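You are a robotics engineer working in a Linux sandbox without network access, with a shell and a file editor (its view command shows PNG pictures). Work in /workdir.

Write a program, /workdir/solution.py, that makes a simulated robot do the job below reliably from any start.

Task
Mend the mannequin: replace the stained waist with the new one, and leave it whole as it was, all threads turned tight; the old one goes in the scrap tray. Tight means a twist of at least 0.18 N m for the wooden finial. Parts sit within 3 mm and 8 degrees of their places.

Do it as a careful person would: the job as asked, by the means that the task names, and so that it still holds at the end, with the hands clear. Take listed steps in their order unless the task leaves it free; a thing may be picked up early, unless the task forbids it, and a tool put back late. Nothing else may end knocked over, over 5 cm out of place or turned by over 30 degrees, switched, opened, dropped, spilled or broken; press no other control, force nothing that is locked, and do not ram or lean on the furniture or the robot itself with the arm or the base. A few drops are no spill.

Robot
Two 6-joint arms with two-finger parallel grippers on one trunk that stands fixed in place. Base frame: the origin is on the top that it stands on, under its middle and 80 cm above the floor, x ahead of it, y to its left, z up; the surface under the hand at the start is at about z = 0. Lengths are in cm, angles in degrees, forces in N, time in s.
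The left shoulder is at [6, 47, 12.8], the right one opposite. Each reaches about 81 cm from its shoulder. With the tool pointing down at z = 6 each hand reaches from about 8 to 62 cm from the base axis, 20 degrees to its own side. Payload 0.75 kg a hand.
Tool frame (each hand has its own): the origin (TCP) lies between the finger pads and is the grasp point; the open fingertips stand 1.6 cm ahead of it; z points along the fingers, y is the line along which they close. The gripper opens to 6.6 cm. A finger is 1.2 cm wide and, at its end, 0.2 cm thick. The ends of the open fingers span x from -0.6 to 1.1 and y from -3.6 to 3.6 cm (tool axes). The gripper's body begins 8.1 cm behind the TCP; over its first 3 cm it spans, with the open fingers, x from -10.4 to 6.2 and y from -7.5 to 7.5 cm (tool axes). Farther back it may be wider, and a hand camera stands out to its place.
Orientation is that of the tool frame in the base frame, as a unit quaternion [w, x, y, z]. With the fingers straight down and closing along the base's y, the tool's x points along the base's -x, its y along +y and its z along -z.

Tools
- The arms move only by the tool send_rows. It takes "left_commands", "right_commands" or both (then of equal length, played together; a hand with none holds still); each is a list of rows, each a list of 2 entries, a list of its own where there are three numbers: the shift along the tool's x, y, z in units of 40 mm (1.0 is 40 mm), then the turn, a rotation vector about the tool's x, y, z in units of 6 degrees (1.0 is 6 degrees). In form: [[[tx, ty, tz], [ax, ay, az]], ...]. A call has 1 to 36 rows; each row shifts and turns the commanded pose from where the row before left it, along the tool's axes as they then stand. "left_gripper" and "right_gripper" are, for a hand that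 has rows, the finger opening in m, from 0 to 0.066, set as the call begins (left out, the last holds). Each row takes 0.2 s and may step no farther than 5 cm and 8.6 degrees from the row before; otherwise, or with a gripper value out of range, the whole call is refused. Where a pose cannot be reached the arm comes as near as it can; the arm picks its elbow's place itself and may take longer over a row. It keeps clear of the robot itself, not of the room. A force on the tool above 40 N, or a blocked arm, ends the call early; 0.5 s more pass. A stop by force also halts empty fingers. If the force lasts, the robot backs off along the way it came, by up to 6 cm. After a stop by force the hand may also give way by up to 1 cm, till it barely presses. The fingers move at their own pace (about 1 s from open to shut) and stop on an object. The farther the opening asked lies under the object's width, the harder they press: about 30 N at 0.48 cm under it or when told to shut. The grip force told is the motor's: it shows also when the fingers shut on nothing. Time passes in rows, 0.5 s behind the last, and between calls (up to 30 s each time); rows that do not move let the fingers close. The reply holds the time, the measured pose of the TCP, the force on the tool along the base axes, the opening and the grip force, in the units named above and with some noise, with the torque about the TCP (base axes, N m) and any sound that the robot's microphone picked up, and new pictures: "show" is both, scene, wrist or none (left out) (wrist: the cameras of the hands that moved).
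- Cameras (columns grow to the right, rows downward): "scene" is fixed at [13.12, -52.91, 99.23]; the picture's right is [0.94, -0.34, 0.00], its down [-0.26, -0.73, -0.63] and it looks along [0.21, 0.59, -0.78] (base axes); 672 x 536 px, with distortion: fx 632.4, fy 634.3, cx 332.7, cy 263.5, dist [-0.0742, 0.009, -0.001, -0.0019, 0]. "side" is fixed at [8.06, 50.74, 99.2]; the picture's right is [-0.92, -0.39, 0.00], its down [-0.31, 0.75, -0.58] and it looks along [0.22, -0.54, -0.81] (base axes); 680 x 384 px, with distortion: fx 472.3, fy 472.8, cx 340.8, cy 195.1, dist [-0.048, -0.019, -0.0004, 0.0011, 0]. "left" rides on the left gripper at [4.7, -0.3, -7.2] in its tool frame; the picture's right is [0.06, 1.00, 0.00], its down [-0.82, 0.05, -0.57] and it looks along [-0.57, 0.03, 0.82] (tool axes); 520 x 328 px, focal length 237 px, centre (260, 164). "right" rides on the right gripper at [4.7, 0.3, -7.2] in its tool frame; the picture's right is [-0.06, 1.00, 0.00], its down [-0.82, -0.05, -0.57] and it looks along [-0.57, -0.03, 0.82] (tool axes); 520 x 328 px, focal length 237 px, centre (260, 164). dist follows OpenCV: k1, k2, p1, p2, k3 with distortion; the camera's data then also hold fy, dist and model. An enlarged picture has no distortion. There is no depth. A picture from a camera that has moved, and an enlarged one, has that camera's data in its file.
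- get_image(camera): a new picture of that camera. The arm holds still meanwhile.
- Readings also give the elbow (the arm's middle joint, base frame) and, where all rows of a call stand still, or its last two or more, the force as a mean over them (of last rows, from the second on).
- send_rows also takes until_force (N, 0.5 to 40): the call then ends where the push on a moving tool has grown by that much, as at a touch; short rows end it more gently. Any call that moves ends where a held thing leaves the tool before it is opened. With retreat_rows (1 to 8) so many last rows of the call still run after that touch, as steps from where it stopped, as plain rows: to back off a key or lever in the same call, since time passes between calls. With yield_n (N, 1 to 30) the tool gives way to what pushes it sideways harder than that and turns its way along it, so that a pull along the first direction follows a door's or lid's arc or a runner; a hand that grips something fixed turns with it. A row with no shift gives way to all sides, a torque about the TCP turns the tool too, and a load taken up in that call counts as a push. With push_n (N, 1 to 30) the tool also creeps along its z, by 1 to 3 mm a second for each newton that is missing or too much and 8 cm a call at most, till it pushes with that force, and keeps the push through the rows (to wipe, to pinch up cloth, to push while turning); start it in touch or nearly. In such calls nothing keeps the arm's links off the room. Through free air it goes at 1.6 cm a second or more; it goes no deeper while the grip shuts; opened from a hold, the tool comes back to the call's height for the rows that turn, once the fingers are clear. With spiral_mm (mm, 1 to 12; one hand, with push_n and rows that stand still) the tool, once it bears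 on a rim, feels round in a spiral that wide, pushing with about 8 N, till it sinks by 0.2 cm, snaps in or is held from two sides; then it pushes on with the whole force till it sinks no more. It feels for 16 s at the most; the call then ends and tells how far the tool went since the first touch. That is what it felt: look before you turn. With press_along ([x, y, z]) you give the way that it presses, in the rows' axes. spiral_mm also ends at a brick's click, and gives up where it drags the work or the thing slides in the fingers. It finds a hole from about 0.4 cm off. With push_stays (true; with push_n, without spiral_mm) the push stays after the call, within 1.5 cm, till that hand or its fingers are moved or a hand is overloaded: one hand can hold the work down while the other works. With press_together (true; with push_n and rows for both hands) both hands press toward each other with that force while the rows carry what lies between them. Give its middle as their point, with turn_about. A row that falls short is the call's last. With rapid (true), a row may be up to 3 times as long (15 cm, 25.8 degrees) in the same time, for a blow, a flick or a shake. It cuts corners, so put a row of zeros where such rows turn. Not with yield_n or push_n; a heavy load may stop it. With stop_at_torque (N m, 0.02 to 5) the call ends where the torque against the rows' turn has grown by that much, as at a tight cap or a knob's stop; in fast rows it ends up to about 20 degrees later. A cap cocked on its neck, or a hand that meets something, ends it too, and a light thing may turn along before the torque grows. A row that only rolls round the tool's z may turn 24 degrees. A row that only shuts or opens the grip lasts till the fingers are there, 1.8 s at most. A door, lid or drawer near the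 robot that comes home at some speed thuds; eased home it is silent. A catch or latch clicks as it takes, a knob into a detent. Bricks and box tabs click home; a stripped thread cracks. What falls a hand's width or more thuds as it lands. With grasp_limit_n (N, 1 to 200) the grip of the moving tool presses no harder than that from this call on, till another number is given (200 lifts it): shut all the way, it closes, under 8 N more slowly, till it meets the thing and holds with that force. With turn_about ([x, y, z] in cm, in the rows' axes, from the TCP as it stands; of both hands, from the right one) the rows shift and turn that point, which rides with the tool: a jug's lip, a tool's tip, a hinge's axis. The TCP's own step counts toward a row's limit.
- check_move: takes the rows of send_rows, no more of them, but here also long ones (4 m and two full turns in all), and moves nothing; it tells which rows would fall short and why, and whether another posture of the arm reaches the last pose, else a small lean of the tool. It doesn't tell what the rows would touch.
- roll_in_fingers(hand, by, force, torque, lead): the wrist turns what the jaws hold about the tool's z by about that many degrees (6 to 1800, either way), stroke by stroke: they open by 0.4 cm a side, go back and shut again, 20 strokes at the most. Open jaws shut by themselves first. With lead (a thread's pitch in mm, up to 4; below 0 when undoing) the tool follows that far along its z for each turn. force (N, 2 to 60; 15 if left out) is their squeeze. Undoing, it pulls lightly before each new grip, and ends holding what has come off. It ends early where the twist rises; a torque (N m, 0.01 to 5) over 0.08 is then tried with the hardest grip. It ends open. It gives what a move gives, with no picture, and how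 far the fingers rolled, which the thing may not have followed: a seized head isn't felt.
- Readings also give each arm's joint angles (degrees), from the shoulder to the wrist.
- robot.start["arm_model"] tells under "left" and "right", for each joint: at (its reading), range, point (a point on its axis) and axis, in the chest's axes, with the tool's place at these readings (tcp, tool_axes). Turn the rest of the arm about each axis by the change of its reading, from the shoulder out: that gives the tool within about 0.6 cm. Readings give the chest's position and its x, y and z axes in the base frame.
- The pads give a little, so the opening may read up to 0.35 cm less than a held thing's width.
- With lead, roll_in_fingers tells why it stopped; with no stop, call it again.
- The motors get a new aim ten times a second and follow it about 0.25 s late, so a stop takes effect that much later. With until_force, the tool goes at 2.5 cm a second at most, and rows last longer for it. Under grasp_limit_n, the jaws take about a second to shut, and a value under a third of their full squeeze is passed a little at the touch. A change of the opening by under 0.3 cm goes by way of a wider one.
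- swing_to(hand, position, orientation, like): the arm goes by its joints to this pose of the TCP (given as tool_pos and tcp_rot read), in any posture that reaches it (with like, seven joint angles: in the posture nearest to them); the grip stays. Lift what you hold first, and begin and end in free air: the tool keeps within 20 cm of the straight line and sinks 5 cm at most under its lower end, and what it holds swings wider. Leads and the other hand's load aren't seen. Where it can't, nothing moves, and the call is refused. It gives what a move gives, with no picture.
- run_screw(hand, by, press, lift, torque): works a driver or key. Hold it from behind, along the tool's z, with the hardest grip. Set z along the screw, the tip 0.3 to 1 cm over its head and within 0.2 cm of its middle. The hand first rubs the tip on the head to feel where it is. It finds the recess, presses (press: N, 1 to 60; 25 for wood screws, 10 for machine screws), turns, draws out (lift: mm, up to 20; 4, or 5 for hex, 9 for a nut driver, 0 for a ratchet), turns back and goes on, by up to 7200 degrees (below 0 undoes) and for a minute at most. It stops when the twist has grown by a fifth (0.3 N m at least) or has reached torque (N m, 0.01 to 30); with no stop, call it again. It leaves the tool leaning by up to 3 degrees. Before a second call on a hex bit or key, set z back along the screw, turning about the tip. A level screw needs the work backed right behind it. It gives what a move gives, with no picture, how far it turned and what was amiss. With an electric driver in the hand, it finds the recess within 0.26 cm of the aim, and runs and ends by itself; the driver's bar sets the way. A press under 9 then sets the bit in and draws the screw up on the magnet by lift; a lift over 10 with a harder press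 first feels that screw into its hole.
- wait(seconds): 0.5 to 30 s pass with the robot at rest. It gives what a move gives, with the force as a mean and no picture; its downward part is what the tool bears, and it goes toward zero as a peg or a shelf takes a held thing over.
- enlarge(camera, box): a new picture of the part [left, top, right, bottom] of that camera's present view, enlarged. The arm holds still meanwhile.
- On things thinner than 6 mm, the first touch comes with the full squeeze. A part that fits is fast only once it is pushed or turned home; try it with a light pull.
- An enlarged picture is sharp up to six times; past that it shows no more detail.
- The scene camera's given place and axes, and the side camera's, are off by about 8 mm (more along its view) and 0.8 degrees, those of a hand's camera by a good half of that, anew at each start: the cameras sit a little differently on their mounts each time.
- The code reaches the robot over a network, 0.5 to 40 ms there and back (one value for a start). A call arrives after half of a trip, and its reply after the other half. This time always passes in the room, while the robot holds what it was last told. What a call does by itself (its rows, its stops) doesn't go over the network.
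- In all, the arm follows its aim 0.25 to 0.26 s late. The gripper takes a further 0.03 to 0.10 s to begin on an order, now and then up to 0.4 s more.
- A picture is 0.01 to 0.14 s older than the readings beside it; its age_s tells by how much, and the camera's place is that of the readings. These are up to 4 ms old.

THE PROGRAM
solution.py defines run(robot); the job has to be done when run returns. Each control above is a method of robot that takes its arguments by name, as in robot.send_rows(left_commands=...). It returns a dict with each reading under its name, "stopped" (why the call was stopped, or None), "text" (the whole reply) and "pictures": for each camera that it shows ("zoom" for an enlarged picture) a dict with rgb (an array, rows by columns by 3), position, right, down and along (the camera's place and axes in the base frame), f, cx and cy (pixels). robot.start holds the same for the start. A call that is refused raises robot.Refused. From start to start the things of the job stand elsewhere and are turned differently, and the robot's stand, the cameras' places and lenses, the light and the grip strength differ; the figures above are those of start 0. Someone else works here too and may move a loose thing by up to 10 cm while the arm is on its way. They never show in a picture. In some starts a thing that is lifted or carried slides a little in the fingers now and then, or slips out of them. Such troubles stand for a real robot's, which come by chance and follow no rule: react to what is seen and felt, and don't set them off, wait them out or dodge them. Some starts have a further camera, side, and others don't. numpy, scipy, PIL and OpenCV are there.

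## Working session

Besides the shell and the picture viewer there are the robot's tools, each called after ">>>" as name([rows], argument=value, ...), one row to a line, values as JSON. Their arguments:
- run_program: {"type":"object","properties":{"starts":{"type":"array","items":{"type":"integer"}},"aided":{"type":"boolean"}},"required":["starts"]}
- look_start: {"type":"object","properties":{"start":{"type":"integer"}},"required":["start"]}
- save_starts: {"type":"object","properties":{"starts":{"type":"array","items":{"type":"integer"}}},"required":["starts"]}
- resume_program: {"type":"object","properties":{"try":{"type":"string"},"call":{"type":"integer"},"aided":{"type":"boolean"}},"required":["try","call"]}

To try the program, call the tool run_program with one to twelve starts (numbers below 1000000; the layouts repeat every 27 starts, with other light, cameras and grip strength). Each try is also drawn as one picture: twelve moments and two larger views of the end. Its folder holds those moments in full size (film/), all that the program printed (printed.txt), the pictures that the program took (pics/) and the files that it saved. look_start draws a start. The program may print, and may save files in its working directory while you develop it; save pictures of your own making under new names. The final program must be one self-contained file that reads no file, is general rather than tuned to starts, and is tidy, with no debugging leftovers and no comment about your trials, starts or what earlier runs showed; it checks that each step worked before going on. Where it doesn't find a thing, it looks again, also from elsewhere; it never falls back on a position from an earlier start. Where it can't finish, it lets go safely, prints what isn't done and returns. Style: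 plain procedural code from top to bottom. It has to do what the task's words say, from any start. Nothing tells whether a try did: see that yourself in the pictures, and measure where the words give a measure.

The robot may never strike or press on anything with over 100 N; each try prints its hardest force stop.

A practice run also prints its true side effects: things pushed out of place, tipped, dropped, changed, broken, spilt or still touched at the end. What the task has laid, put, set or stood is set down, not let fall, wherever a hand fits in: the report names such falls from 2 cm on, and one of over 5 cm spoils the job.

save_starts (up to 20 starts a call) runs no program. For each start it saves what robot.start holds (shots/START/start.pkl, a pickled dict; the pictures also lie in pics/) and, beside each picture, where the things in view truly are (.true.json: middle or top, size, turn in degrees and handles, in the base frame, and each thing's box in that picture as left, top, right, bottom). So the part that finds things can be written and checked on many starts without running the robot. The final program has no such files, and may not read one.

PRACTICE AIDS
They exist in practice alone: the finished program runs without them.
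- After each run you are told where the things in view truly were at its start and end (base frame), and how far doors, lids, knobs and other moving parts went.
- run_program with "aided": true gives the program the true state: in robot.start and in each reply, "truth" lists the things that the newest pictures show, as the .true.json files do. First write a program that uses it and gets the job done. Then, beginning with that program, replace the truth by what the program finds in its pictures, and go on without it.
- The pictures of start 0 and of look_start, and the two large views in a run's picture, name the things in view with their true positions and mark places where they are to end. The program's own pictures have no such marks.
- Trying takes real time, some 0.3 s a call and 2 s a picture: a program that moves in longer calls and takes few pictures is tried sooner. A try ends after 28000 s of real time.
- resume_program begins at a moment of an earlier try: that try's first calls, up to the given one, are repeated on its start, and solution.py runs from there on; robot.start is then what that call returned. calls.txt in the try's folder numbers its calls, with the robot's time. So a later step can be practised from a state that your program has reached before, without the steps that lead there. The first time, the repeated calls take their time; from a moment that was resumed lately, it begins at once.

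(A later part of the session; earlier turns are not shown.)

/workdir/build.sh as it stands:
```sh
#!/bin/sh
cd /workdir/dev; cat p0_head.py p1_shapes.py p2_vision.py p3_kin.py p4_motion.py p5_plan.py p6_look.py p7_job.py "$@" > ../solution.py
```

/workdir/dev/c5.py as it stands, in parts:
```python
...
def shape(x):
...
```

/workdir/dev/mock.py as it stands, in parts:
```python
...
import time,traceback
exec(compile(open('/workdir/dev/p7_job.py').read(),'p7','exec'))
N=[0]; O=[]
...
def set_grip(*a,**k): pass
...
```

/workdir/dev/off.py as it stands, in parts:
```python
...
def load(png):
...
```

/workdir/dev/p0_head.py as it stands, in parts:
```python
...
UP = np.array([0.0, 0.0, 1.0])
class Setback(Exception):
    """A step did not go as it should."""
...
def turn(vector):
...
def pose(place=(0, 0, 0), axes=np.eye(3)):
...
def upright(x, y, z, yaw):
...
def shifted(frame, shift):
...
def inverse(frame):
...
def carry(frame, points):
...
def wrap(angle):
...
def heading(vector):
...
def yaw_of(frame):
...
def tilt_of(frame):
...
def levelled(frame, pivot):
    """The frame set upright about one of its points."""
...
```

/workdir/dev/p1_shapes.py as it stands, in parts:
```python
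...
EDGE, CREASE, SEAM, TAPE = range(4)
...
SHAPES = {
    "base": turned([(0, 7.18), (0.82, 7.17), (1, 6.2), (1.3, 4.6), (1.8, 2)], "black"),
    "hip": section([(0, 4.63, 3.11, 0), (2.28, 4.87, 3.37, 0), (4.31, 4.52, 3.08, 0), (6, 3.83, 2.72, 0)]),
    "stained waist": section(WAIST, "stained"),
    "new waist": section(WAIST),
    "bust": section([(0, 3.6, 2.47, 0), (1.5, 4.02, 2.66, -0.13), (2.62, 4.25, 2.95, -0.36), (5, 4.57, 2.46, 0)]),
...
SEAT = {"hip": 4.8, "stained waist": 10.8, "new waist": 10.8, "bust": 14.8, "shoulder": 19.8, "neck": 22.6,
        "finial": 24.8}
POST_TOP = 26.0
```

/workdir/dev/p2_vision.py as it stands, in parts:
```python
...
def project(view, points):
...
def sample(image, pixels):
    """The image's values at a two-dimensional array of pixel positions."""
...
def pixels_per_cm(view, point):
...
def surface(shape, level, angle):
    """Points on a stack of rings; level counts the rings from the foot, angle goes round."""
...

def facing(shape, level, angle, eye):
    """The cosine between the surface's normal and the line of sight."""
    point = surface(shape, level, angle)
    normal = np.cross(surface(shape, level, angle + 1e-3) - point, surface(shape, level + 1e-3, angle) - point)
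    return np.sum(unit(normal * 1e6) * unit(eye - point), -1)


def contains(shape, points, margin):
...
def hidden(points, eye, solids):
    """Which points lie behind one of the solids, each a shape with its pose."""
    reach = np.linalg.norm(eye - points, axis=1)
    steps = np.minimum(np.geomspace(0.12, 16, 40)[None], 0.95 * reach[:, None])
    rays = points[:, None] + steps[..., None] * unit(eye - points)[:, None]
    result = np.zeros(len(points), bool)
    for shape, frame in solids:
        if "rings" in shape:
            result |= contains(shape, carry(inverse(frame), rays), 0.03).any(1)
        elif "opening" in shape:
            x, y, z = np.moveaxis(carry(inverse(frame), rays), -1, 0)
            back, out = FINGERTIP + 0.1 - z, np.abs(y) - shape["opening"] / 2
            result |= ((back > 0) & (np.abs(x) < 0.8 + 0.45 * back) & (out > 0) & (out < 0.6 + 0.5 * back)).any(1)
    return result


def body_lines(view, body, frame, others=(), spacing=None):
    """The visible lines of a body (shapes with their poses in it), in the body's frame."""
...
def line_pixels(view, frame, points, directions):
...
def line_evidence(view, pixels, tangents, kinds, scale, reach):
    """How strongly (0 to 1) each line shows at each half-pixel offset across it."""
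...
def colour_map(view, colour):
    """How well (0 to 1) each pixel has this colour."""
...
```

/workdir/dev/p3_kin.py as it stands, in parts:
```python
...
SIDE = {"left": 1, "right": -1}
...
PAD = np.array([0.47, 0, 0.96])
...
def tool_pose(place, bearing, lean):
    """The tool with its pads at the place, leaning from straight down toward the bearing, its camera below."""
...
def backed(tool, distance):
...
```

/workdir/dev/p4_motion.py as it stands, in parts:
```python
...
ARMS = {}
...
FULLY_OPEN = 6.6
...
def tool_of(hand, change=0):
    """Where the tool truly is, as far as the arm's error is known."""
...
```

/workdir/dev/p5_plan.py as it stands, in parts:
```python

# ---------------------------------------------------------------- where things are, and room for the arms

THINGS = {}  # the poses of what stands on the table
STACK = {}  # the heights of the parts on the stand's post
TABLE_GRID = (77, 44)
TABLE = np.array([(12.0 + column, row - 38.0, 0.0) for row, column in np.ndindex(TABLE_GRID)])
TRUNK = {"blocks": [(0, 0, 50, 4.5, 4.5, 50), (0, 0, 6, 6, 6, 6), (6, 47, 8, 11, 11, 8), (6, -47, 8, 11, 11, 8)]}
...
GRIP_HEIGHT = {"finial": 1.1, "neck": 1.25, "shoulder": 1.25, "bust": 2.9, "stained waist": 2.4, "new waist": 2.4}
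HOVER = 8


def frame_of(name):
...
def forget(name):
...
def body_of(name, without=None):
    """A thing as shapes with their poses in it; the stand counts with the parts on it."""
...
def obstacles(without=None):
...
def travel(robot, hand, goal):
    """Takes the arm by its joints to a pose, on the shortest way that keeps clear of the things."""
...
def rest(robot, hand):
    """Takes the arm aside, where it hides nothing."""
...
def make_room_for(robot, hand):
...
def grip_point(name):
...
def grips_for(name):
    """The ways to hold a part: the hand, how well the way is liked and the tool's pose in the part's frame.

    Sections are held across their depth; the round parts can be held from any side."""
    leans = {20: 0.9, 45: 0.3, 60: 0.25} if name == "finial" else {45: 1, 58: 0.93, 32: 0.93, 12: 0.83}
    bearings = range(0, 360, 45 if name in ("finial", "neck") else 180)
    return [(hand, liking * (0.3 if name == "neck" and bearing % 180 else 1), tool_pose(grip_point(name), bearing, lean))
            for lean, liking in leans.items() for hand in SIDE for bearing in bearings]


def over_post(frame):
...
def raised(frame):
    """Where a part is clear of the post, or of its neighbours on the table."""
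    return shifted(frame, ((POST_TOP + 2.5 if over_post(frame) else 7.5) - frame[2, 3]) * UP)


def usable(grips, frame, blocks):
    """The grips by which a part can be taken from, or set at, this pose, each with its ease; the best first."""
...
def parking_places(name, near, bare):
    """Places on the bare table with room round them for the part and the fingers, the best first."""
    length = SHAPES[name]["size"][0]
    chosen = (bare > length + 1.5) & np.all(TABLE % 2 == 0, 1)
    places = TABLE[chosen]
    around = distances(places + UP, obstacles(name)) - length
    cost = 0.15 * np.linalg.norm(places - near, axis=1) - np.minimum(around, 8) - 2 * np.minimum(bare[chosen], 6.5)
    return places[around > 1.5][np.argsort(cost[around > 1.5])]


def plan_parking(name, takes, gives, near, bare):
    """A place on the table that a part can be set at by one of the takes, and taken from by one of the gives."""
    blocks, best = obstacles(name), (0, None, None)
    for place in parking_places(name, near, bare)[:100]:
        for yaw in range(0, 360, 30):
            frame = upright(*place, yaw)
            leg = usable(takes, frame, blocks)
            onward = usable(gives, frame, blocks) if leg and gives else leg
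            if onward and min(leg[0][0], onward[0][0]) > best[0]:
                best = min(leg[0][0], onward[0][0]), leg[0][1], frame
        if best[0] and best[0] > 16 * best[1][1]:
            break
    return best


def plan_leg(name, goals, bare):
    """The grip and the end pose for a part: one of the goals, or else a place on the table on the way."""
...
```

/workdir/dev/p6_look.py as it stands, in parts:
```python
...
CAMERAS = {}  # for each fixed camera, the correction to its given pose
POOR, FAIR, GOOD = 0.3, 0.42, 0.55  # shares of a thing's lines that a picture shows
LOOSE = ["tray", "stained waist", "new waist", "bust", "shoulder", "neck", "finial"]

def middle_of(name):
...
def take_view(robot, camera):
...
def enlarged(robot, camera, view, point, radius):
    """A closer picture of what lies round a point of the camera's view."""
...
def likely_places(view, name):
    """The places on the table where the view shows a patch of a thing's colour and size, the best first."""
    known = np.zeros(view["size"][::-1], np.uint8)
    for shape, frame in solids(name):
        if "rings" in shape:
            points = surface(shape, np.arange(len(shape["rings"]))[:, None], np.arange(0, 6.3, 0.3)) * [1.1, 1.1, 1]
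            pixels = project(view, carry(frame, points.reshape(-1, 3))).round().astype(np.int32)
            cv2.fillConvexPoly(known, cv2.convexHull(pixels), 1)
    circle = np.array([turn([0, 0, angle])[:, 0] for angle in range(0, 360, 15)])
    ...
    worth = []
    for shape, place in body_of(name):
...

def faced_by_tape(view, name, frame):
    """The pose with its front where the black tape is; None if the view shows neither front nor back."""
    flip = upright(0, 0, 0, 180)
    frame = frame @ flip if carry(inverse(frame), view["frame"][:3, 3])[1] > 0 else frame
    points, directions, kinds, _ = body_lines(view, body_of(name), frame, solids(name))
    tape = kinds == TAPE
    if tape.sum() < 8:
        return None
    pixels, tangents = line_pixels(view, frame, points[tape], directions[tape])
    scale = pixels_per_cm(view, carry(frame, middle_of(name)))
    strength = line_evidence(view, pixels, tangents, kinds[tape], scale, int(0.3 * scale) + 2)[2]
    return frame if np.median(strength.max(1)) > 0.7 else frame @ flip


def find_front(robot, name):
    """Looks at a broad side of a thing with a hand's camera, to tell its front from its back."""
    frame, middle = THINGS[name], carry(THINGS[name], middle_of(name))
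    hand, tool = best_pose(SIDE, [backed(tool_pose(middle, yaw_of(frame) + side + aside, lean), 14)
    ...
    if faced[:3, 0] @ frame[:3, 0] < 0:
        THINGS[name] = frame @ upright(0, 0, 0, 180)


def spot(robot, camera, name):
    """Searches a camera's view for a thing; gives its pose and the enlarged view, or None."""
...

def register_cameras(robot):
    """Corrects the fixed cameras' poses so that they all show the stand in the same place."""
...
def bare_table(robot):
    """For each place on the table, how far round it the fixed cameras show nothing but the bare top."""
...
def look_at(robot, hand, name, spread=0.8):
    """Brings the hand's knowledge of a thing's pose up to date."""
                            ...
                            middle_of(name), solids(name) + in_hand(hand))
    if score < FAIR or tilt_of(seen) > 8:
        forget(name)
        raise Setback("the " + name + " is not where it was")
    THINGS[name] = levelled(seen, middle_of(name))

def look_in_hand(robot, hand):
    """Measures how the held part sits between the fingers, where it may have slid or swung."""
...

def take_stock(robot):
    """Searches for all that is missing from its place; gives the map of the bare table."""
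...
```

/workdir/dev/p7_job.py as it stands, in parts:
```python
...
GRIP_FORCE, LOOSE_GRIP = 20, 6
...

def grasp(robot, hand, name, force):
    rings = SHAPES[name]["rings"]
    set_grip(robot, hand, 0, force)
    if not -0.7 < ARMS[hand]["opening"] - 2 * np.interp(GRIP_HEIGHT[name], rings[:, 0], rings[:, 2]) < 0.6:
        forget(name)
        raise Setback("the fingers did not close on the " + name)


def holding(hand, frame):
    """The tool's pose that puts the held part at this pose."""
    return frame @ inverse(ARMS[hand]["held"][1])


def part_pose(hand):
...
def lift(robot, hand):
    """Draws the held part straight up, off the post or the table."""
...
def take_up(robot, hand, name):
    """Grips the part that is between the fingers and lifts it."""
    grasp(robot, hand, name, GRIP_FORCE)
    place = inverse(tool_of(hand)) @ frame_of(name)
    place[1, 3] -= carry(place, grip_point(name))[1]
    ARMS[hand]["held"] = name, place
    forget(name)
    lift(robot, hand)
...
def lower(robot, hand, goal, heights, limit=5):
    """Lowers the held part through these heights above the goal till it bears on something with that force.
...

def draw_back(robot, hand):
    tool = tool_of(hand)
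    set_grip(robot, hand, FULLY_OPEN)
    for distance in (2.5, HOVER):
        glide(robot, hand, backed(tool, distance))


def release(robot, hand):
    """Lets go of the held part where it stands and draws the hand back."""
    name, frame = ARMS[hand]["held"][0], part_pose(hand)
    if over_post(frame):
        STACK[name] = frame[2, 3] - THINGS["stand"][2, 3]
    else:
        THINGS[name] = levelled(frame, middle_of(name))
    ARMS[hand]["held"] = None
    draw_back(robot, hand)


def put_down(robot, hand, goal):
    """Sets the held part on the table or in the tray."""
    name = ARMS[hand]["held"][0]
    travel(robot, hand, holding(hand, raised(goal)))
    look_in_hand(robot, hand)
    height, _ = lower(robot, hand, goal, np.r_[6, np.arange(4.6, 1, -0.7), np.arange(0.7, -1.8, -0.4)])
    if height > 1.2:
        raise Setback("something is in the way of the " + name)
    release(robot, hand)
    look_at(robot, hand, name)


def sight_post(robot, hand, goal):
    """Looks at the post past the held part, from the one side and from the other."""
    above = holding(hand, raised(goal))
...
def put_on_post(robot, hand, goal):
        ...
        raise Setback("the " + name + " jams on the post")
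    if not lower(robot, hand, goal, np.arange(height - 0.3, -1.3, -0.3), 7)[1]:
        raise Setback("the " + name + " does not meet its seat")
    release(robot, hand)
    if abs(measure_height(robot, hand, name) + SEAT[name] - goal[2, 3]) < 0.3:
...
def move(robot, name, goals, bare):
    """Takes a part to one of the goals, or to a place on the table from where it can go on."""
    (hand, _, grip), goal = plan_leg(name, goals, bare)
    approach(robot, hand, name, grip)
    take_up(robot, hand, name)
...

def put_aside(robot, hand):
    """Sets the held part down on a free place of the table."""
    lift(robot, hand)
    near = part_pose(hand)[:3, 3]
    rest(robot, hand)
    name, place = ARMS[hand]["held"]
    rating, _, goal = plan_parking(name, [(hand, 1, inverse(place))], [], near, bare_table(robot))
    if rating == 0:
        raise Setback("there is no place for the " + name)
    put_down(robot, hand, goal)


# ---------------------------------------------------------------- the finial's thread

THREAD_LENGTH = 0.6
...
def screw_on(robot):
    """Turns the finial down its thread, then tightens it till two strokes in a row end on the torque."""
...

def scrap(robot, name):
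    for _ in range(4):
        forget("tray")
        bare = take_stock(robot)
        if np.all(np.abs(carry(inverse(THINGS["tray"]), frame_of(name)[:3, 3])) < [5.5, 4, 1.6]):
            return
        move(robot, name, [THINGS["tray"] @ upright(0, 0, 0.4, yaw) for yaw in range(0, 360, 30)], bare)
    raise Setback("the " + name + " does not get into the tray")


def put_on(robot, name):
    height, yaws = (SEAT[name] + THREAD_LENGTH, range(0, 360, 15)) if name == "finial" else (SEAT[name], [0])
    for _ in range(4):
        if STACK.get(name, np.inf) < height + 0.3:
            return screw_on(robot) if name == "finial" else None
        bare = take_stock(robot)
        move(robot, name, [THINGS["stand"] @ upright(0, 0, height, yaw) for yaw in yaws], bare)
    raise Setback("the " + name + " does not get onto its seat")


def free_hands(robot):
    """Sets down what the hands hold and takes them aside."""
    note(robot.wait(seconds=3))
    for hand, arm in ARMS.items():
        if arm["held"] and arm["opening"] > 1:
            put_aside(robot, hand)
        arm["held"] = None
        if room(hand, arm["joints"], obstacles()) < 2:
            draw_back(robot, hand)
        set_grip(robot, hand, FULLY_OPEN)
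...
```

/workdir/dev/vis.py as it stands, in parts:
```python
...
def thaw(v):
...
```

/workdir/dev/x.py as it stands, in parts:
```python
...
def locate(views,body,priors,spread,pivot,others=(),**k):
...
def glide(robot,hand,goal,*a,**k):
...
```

```bash
cd /workdir && mkdir -p dev/old/v2 && cp dev/p*.py dev/x.py dev/old/v2/ && python3 - <<'E'
def sub(f,a,b):
    s=open('dev/'+f).read(); assert s.count(a)==1,(f,a,s.count(a)); open('dev/'+f,'w').write(s.replace(a,b))
def block(f,a,b,new):
    s=open('dev/'+f).read(); i=s.index(a); j=s.index(b,i+1) if b else len(s); open('dev/'+f,'w').write(s[:i]+new+s[j:])

# vision: long rays
sub('p2_vision.py','''    steps = np.minimum(np.geomspace(0.12, 16, 40)[None], 0.95 * reach[:, None])
''','''    steps = np.geomspace(0.12, np.minimum(0.95 * reach, 45), 48).T
''')
sub('p2_vision.py','''def facing(shape''','''def skin(shape):
    """Points all round the rings of a shape."""
    return surface(shape, np.arange(len(shape["rings"]))[:, None], np.radians(np.arange(0, 360, 15))).reshape(-1, 3)


def facing(shape''')

# planning
sub('p5_plan.py','''TABLE_GRID = (77, 44)
TABLE = np.array([(12.0 + column, row - 38.0, 0.0) for row, column in np.ndindex(TABLE_GRID)])''','''TABLE_GRID = (85, 50)
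TABLE = np.array([(7.0 + column, row - 42.0, 0.0) for row, column in np.ndindex(TABLE_GRID)])
PARKING = np.all((np.abs(TABLE - [34, 0, 0]) <= [16, 32, 0]) & (TABLE % 2 == 0), 1)''')
sub('p5_plan.py','''    chosen = (bare > length + 1.5) & np.all(TABLE % 2 == 0, 1)
''','''    chosen = PARKING & (bare > length + 1.5)
''')
sub('p5_plan.py','''    return shifted(frame, ((POST_TOP + 2.5 if over_post(frame) else 7.5) - frame[2, 3]) * UP)''',
'''    height = POST_TOP + 2.5 if over_post(frame) else 7.5 + 2.5 * (1 - frame[2, 2])
    return shifted(frame, (height - frame[2, 3]) * UP)


def tipped(name, angle):
    """A part's pose on the table when it is tipped by this angle about its length."""
    frame = pose(axes=turn([angle, 0, 0]))
    return shifted(frame, -carry(frame, SHAPES[name]["size"][2] / 2 * UP) * [1, 1, 0]
                   - carry(frame, skin(SHAPES[name]))[:, 2].min() * UP)


def has_fallen(frame):
    return tilt_of(frame) > 25''')
sub('p5_plan.py','''def plan_parking(name, takes, gives, near, bare):''','''def plan_parking(name, takes, gives, near, bare, resting=np.eye(4)):''')
sub('p5_plan.py','''            frame = upright(*place, yaw)
''','''            frame = upright(*place, yaw) @ resting
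''')
sub('p5_plan.py','''for name in ("finial", "neck") else 180)''' if False else '''45 if name in ("finial", "neck") else 180''','''45 if name in ROUND else 180''')
sub('p5_plan.py','''HOVER = 8
''','''ROUND = ("finial", "neck")
HOVER = 8
''')
open('dev/p5_plan.py','a').write('''

def plan_righting(name, bare):
    """The grip and the end pose that turn a fallen part by a quarter toward standing upright.

    A round part swings about the line between the pads. A section is rolled about its length,
    far enough to settle the rest of the way by itself."""
    frame, (_, depth, height), blocks = THINGS[name], SHAPES[name]["size"], obstacles(name)
    tilt, best = 180 if tilt_of(frame) > 145 else 90, (0,)
    up = heading(frame[2, :3]) - 90
    for yaw in range(0, 360, 90) if tilt == 180 else [up if name in ROUND else 180 * round(up / 180)]:
        turned_up = upright(0, 0, 0, yaw)
        if name in ROUND:
            grips = [tool_pose(grip_point(name), yaw - 90, tilt - less) @ upright(0, 0, 0, roll)
                     for less in (45, 35, 55) for roll in (0, 180)]
        else:
            point = [0, depth - 1.6, height / 2] if tilt == 90 else [0, 0, 1.3]
            grips = [turned_up @ pose(point, turn([-tilt, 0, 0])) @ tool_pose([0, 0, 0], bearing, 0)
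                     for bearing in (0, 180) if yaw % 180 == 0]
        resting = tipped(name, tilt - (90 if name in ROUND else 60)) @ inverse(turned_up)
        takes = [way for _, way in usable([(hand, 1, grip) for grip in grips for hand in SIDE], frame, blocks)]
        if takes:
            best = max(best, plan_parking(name, takes[:3], [], frame[:3, 3], bare, resting), key=lambda plan: plan[0])
    if best[0] == 0:
        raise Setback("there is no way to stand up the " + name)
    return best[1:]
''')

# looking
sub('p6_look.py','''            points = surface(shape, np.arange(len(shape["rings"]))[:, None], np.arange(0, 6.3, 0.3)) * [1.1, 1.1, 1]
            pixels = project(view, carry(frame, points.reshape(-1, 3))).round().astype(np.int32)
''','''            pixels = project(view, carry(frame, skin(shape) * [1.1, 1.1, 1])).round().astype(np.int32)
''')
block('p6_look.py','def faced_by_tape(','def find_front(','''def faced_by_tape(view, name, frame):
    """The pose with its front where the black tape is; None unless the view shows the tape or the plain back."""
    frame = frame @ FLIP if carry(inverse(frame), view["frame"][:3, 3])[1] > 0 else frame
    points, directions, kinds, _ = body_lines(view, body_of(name), frame, solids(name))
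    tape = kinds == TAPE
    if tape.sum() < 8:
        return None
    pixels, tangents = line_pixels(view, frame, points[tape], directions[tape])
    scale = pixels_per_cm(view, carry(frame, middle_of(name)))
    offsets, normals, strength = line_evidence(view, pixels, tangents, kinds[tape], scale, int(0.3 * scale) + 2)
    if np.median(strength.max(1)) > 0.7:
        return frame
    cloth = sample(colour_map(view, "cloth"), pixels[:, None] + offsets[:, None] * normals[:, None])
    return frame @ FLIP if np.median(cloth, 0).min() > 0.5 else None


''')
sub('p6_look.py','''THINGS[name] = frame @ upright(0, 0, 0, 180)''','''THINGS[name] = frame @ FLIP''')
sub('p6_look.py','''LOOSE = [''','''FLIP = upright(0, 0, 0, 180)
LOOSE = [''')
block('p6_look.py','def spot(','def register_cameras(','''def spot(robot, camera, name, tilts):
    """Searches a camera's view for a thing that is tipped by one of the tilts; gives a score, its pose and the view."""
    view, best = take_view(robot, camera), (0, None, None)
    radius, play = {"stand": (18, 1.2), "tray": (14, 2)}.get(name, (8.5, 1))
    for place in likely_places(view, name):
        close = enlarged(robot, camera, view, place + middle_of(name), radius)
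        for tilt in tilts:
            yaws = [0] if name == "finial" and not tilt else range(0, 180 if name == "tray" else 360, 15)
            priors = [upright(*place, yaw) @ (tipped(name, tilt) if tilt else np.eye(4)) for yaw in yaws]
            loll = 1 if tilt % 180 == 0 else 6
            frame, score, _ = locate([close], body_of(name), priors, [play, play, 0.6, loll, loll, 6], middle_of(name),
                                     solids(name), tries=4, rivals=4)
            best = max(best, (score, frame, close), key=lambda entry: entry[0])
        if best[0] > GOOD:
            break
    return best


def find(robot, name):
    """Searches the table for a thing: with the fixed cameras, then from above with the hands' cameras."""
    overviews = [(hand, tool_pose([x, 18 * side, 38], bearing * side, 5))
                 for x, bearing in ((22, -30), (38, -75)) for hand, side in SIDE.items()]
    tilts = {"stand": [0], "tray": [0], "finial": [0, 90], "shoulder": [0, 108, -108, 180]}.get(name, [0, 94, -94, 180])
    best = (0, None, None)
    for camera, tool in [(camera, None) for camera in CAMERAS] + overviews:
        if best[0] > (GOOD if tool is None else FAIR):
            break
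        make_room_for(robot, camera)
        if tool is not None:
            travel(robot, camera, tool)
        best = max(best, spot(robot, camera, name, tilts), key=lambda entry: entry[0])
    score, frame, close = best
    if score < 0.36:
        raise Setback("the " + name + " is nowhere to be seen")
    if not has_fallen(frame):
        faced = frame if name in ("tray", "finial", "stained waist") else faced_by_tape(close, name, frame)
        frame = levelled(frame if faced is None else faced, middle_of(name))
    lowest = carry(frame, skin(SHAPES[name]))[:, 2].min() if name in SEAT else frame[2, 3]
    sight = carry(frame, middle_of(name)) - close["frame"][:3, 3]
    THINGS[name] = shifted(frame, sight * (np.clip(lowest, 0, 1 if name in SEAT else 0) - lowest) / sight[2])
    if not has_fallen(frame) and faced is None:
        find_front(robot, name)


''')
sub('p6_look.py','''    if score < FAIR or tilt_of(seen) > 8:
        forget(name)
        raise Setback("the " + name + " is not where it was")
    THINGS[name] = levelled(seen, middle_of(name))''','''    if score < FAIR or abs(tilt_of(seen) - tilt_of(THINGS[name])) > 8:
        forget(name)
        raise Setback("the " + name + " is not where it was")
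    THINGS[name] = seen if has_fallen(seen) else levelled(seen, middle_of(name))''')
sub('p6_look.py','''def take_stock(robot):''','''def sits_backward(robot, name):
    """Whether the fixed cameras agree that a section on the post has its front to the back."""
    verdicts = []
    for camera in CAMERAS:
        close = enlarged(robot, camera, take_view(robot, camera), carry(frame_of(name), middle_of(name)), 8.5)
        seen, score, _ = locate([close], body_of("stand"), [THINGS["stand"]], [0.4, 0.4, 0.4, 0.6, 0.6, 1],
                                middle_of("stand"))
        faced = faced_by_tape(close, name, seen @ pose(STACK[name] * UP)) if score > POOR else None
        verdicts += [] if faced is None else [faced[:3, 0] @ seen[:3, 0] < 0]
    return bool(verdicts) and all(verdicts)


def take_stock(robot):''')

# job
block('p7_job.py','def grasp(','def holding(','''def grasp(robot, hand, name, force):
    """Shuts the fingers on a part; gives its pose in the tool's frame, midway between them."""
    place = inverse(tool_of(hand)) @ frame_of(name)
    line = PAD + np.outer(np.arange(-4, 4, 0.02), [0, 1, 0])
    inside = line[contains(SHAPES[name], carry(inverse(place), line), 0), 1]
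    set_grip(robot, hand, 0, force)
    if not len(inside) or abs(ARMS[hand]["opening"] - np.ptp(inside)) > 0.7:
        forget(name)
        raise Setback("the fingers did not close on the " + name)
    return shifted(place, [0, -inside.mean(), 0])


''')
sub('p7_job.py','''    grasp(robot, hand, name, GRIP_FORCE)
    place = inverse(tool_of(hand)) @ frame_of(name)
    place[1, 3] -= carry(place, grip_point(name))[1]
    ARMS[hand]["held"] = name, place
''','''    ARMS[hand]["held"] = name, grasp(robot, hand, name, GRIP_FORCE)
''')
block('p7_job.py','def draw_back(','def sight_post(','''def draw_back(robot, hand):
    tool = tool_of(hand)
    for opening, distance in ((min(FULLY_OPEN, ARMS[hand]["opening"] + 1.6), 2.5), (FULLY_OPEN, HOVER)):
        set_grip(robot, hand, opening)
        glide(robot, hand, backed(tool, distance))


def release(robot, hand):
    """Lets go of the held part where it stands and draws the hand back."""
    name, frame = ARMS[hand]["held"][0], part_pose(hand)
    if over_post(frame):
        STACK[name] = frame[2, 3] - THINGS["stand"][2, 3]
    elif not has_fallen(frame):
        THINGS[name] = levelled(frame, middle_of(name))
    ARMS[hand]["held"] = None
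    draw_back(robot, hand)


def put_down(robot, hand, goal):
    """Sets the held part on the table or in the tray."""
    name = ARMS[hand]["held"][0]
    travel(robot, hand, holding(hand, raised(goal)))
    look_in_hand(robot, hand)
    height, _ = lower(robot, hand, goal, np.r_[6, np.arange(4.6, 1, -0.7), np.arange(0.7, -1.8, -0.4)])
    if height > 1.2:
        raise Setback("something is in the way of the " + name)
    release(robot, hand)
    if name in THINGS:
        look_at(robot, hand, name)


''')
sub('p7_job.py','''    if not lower(robot, hand, goal, np.arange(height - 0.3, -1.3, -0.3), 7)[1]:
        raise Setback("the " + name + " does not meet its seat")
''','''    lower(robot, hand, goal, np.arange(height - 0.3, -0.3 if name == "finial" else -0.6, -0.3))
''')
sub('p7_job.py','''    """Takes a part to one of the goals, or to a place on the table from where it can go on."""
    (hand, _, grip), goal = plan_leg(name, goals, bare)
''','''    """Takes a part to one of the goals, or to a place on the table from where it can go on."""
    (hand, _, grip), goal = plan_righting(name, bare) if has_fallen(frame_of(name)) else plan_leg(name, goals, bare)
''')
block('p7_job.py','def put_aside(','# ------','''def put_aside(robot, hand):
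    """Sets the held part down on a free place of the table, upright if the grip allows it."""
    lift(robot, hand)
    frame = part_pose(hand)
    rest(robot, hand)
    (name, place), bare = ARMS[hand]["held"], bare_table(robot)
    for tilt in (0, 30, -30, 90, -90, 180):
        rating, _, goal = plan_parking(name, [(hand, 1, inverse(place))], [], frame[:3, 3], bare, tipped(name, tilt))
        if rating:
            return put_down(robot, hand, goal)
    raise Setback("there is no place for the " + name)


''')
block('p7_job.py','def scrap(','def free_hands(','''def scrap(robot, name):
    for _ in range(6):
        forget("tray")
        bare = take_stock(robot)
        if np.all(np.abs(carry(inverse(THINGS["tray"]) @ frame_of(name), middle_of(name))) < [5.5, 4, 3.8]):
            return
        move(robot, name, [THINGS["tray"] @ upright(0, 0, 0.4, yaw) for yaw in range(0, 360, 30)], bare)
    raise Setback("the " + name + " does not get into the tray")


def put_on(robot, name):
    height, yaws = (SEAT[name] + THREAD_LENGTH, range(0, 360, 15)) if name == "finial" else (SEAT[name], [0])
    for _ in range(7):
        bare = take_stock(robot)
        if STACK.get(name, np.inf) > height + 0.3:
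            move(robot, name, [THINGS["stand"] @ upright(0, 0, height, yaw) for yaw in yaws], bare)
        elif name == "finial":
            return screw_on(robot)
        elif sits_backward(robot, name):
            move(robot, name, [], bare)
            THINGS[name] = THINGS[name] @ FLIP
            find_front(robot, name)
        else:
            return None
    raise Setback("the " + name + " does not get onto its seat")


''')
sub('p7_job.py','''        if arm["held"] and arm["opening"] > 1:
            put_aside(robot, hand)
''','''        if arm["held"] and arm["opening"] > 1:
            frame = part_pose(hand)
            seated = over_post(frame) and frame[2, 3] < min(SEAT[arm["held"][0]] + 1.5, POST_TOP - 0.2)
            (release if seated else put_aside)(robot, hand)
''')
E
cat > dev/f1.py <<'E'
# front/back evidence on logged views
exec(open('/workdir/dev/vis.py').read())
import collections
C=collections.Counter()
for d in sorted(glob.glob('runs/01[78]_*')):
    P=pickle.load(open(d+'/log.pkl','rb'))
    for i,e in enumerate(P['log']):
        n=e['name']
        if e['tag'] in('spot','find_front') and e['score']>.4 and n not in('tray','finial') and n in e['truth']:
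            v=thaw(e['view']); THINGS.clear(); STACK.clear()
            solids=lambda name,o=e['others']:list(o); body_of=lambda name,b=e['body']:b
            r=faced_by_tape(v,n,e['seen']); ty=e['truth'][n]['yaw']
            res='none' if r is None else 'ok' if abs(wrap(yaw_of(r)-ty))<30 else 'WRONG'
            eye=carry(inverse(upright(*e['seen'][:3,3],ty)),v['frame'][:3,3]); asp=heading([-eye[1],eye[0]])
            C[e['tag'],res,'front' if abs(asp)<60 else 'back' if abs(asp)>120 else 'side']+=1
            if res=='WRONG' or res=='none' and abs(abs(asp)-90)>30: print(d,i,e['tag'],n,res,round(asp),round(e['score'],2))
for k in sorted(C): print(k,C[k])
E
python3 dev/f1.py
```

```text
runs/018_start113 84 spot bust none 39 0.59
('find_front', 'ok', 'back') 6
('find_front', 'ok', 'front') 2
('spot', 'none', 'front') 1
('spot', 'none', 'side') 8
('spot', 'ok', 'back') 10
('spot', 'ok', 'front') 35
('spot', 'ok', 'side') 24
```

```bash
cd /workdir; ls; ls dev; wc -l dev/p*.py solution.py; cat build.sh
```

```text
build.sh
dev
mont.py
pics
runs
shots
solution.py
start0
v
a5.py
a6.py
a7.py
a8.py
b1.py
b2.py
b3.py
b4.py
ba.py
c1.py
c2.py
c3.py
c4.py
c5.py
c6.py
c7.py
c8.py
c9.py
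d1.py
d2.py
d3.py
e10.py
e11.py
e8.py
e9.py
f1.py
fing.py
mock.py
off.py
old
p0_head.py
p1_shapes.py
p2_vision.py
p3_kin.py
p4_motion.py
p5_plan.py
p6_look.py
p7_job.py
r1.py
st.py
state.py
t2.py
t3.py
t4.py
tight.py
vis.py
x.py
    92 dev/p0_head.py
    99 dev/p1_shapes.py
   371 dev/p2_vision.py
    47 dev/p3_kin.py
   106 dev/p4_motion.py
   295 dev/p5_plan.py
   317 dev/p6_look.py
   397 dev/p7_job.py
  1724 solution.py
  3448 total
#!/bin/sh
cd /workdir/dev; cat p0_head.py p1_shapes.py p2_vision.py p3_kin.py p4_motion.py p5_plan.py p6_look.py p7_job.py "$@" > ../solution.py
```

```bash
cd /workdir; cat dev/p0_head.py dev/p1_shapes.py
```

```text
import cv2
import numpy as np
from scipy.sparse.csgraph import dijkstra
from scipy.spatial.transform import Rotation

UP = np.array([0.0, 0.0, 1.0])


class Setback(Exception):
    """A step did not go as it should."""


# ---------------------------------------------------------------- poses (4 x 4, cm and degrees)

def turn(vector):
    return Rotation.from_rotvec(np.radians(np.array(vector, float))).as_matrix()


def turn_of(matrix):
    return np.degrees(Rotation.from_matrix(matrix).as_rotvec())


def pose(place=(0, 0, 0), axes=np.eye(3)):
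    result = np.eye(4)
    result[:3, :3], result[:3, 3] = axes, place
    return result


def upright(x, y, z, yaw):
    return pose([x, y, z], turn([0, 0, yaw]))


def shifted(frame, shift):
    return pose(frame[:3, 3] + shift, frame[:3, :3])


def inverse(frame):
    return pose(-frame[:3, :3].T @ frame[:3, 3], frame[:3, :3].T)


def carry(frame, points):
    return np.asarray(points, float) @ frame[:3, :3].T + frame[:3, 3]


def unit(vector):
    return vector / (np.linalg.norm(vector, axis=-1, keepdims=True) + 1e-12)


def wrap(angle):
    return (angle + 180) % 360 - 180


def heading(vector):
    return np.degrees(np.arctan2(vector[1], vector[0]))


def yaw_of(frame):
    return heading(frame[:3, 0])


def tilt_of(frame):
    return np.degrees(np.arccos(np.clip(frame[2, 2], -1, 1)))


def levelled(frame, pivot):
    """The frame set upright about one of its points."""
    axes = turn([0, 0, yaw_of(frame)])
    return pose(carry(frame, pivot) - axes @ pivot, axes)


def offset(frame, other):
    """The shift and the turn that take the other pose to this one."""
    return np.r_[frame[:3, 3] - other[:3, 3], turn_of(frame[:3, :3] @ other[:3, :3].T)]


def gap(one, other):
    """The distance and the angle between two poses."""
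    return np.linalg.norm(offset(one, other).reshape(2, 3), axis=1)


def between(start, end, step, angle=6):
    """Evenly spaced poses on the straight way from one pose to another, the first left out."""
    count = int(np.ceil(max(1, *gap(start, end) / [step, angle])))
    whole = offset(end, start)
    return [stepped(start, share * whole, start[:3, 3]) for share in np.arange(1, count + 1) / count]


def stepped(frame, step, pivot):
    """The frame turned by step[3:] about the pivot and shifted by step[:3]."""
    axes = turn(step[3:])
    return pose(pivot + step[:3] - axes @ pivot, axes) @ frame


# ---------------------------------------------------------------- the things' shapes

EDGE, CREASE, SEAM, TAPE = range(4)
SEAMS = [(-90, TAPE)] + [(angle, SEAM) for angle in (0, 180, -127.5, -52.5, 52.5, 127.5)]
FINGERTIP = 1.6
COLOURS = {
    "cloth": [(-1.6, 1), (0.14, 0.37), (0.03, 0.17)],
    "stained": [(-2.0, 1), (0.24, 0.65), (0.05, 0.26)],
    "wood": [(-2.2, 0.3), (0.4, 1.1), (0.26, 0.66)],
    "red": [(-2.0, 0.3), (0.55, 2), (0.66, 2)],
    "black": [(-4, -0.85), (-0.2, 0.3), (-0.15, 0.2)],
    "bare": [(-0.8, 0.5), (-0.13, 0.12), (-0.08, 0.07)],
}


def corners(half_x, half_y, z):
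    return np.array([(half_x, half_y, z), (-half_x, half_y, z), (-half_x, -half_y, z), (half_x, -half_y, z)])


def rectangle(half_x, half_y, z, normal):
    points = corners(half_x, half_y, z)
    return [(points[i - 1], points[i], normal, normal) for i in range(4)]


def bar(*levels):
    """The edges of a bar through rectangles (half sizes and height), each with the normals of its two faces."""
    rims = [corners(*level) for level in levels]
    faces = [[unit(np.cross(low[i] - low[i - 1], high[i] - low[i])) for i in range(4)]
             for low, high in zip(rims, rims[1:])]
    faces = [[-UP] * 4] + faces + [[UP] * 4]
    edges = [(rim[i - 1], rim[i], below[i], above[i])
             for rim, below, above in zip(rims, faces, faces[1:]) for i in range(4)]
    return edges + [(low[i - 1], high[i - 1], face[i], face[i - 1])
                    for low, high, face in zip(rims, rims[1:], faces[1:]) for i in range(4)]


def ringed(rings, colour):
    """A shape from its rings: height, half length, half depth, offset toward the back.

    Its blocks (middle and half sizes, with round ends) enclose it."""
    rings = np.array(rings, float)
    blocks = [(0, (low[3] + high[3]) / 2, (low[0] + high[0]) / 2, *np.maximum(low, high)[1:3], (high[0] - low[0]) / 2)
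              for low, high in zip(rings, rings[1:])]
    shape = {"rings": rings, "blocks": blocks, "size": (*rings[:, 1:3].max(0), rings[-1, 0])}
    return {**shape, "colour": colour} if colour else shape


def section(rings, colour="cloth"):
    bore = rectangle(0.74, 0.49, 0, -UP) + rectangle(0.74, 0.49, rings[-1][0], UP)
    return {**ringed(rings, colour), "seams": SEAMS, "edges": bore}


def turned(profile, colour):
    return ringed([(z, radius, radius, 0) for z, radius in profile], colour)


def open_box(half_x, half_y, height, colour):
    walls = [(side * half_x, 0, height / 2, 0.2, half_y, height / 2) for side in (1, -1)]
    walls += [(0, side * half_y, height / 2, half_x, 0.2, height / 2) for side in (1, -1)]
    return {"edges": bar((half_x - 0.15, half_y - 0.15, 0.1), (half_x - 0.05, half_y - 0.05, height)),
            "colour": colour, "blocks": walls, "size": (half_x, half_y, height)}


def post_above(low):
    """The shapes that show of the stand's post above a height: the bar with its taper, and the stud."""
    stud = turned([(24.8, 0.28), (25.88, 0.28), (POST_TOP, 0.2)], None)
    post = {"edges": bar((0.7, 0.45, low), (0.7, 0.45, 24.05), (0.3, 0.3, 24.8))[4:] if low < 24 else [],
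            "blocks": [(0, 0, 12.4, 0.8, 0.6, 12.4)]}
    return [post, stud]


def fingers(opening):
    """The outline of the fingertips in the tool's frame."""
    edges = []
    for side in (1, -1):
        corners = np.array([(1.36, 1.23, -0.73), (0.92, 0.02, 1.6), (-0.06, -0.01, 1.51), (-1.3, 0.35, -1.95)])
        corners[:, 1] = side * (corners[:, 1] + opening / 2)
        edges += [(corners[i], corners[i + 1], UP, -UP) for i in range(3)]
    return {"edges": edges}


WAIST = [(0, 3.83, 2.72, 0), (1.55, 3.28, 2.38, 0), (2.56, 3.3, 2.38, 0), (4, 3.58, 2.47, 0)]
SHAPES = {
    "base": turned([(0, 7.18), (0.82, 7.17), (1, 6.2), (1.3, 4.6), (1.8, 2)], "black"),
    "hip": section([(0, 4.63, 3.11, 0), (2.28, 4.87, 3.37, 0), (4.31, 4.52, 3.08, 0), (6, 3.83, 2.72, 0)]),
    "stained waist": section(WAIST, "stained"),
    "new waist": section(WAIST),
    "bust": section([(0, 3.6, 2.47, 0), (1.5, 4.02, 2.66, -0.13), (2.62, 4.25, 2.95, -0.36), (5, 4.57, 2.46, 0)]),
    "shoulder": section([(0, 4.56, 2.47, 0), (1.6, 5.27, 2.04, 0), (2.8, 1.81, 1.6, 0)]),
    "neck": section([(0, 1.81, 1.6, 0), (0.88, 1.5, 1.48, 0), (2.2, 1.45, 1.45, 0)]),
    "finial": turned([(0, 1.45), (1.33, 1.45), (1.74, 1.31), (2.2, 0.55), (2.48, 0.56), (2.76, 0.74),
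                      (3.15, 0.6), (3.4, 0.13)], "wood"),
    "tray": open_box(7.5, 6, 3, "red"),
}
SEAT = {"hip": 4.8, "stained waist": 10.8, "new waist": 10.8, "bust": 14.8, "shoulder": 19.8, "neck": 22.6,
        "finial": 24.8}
POST_TOP = 26.0
```

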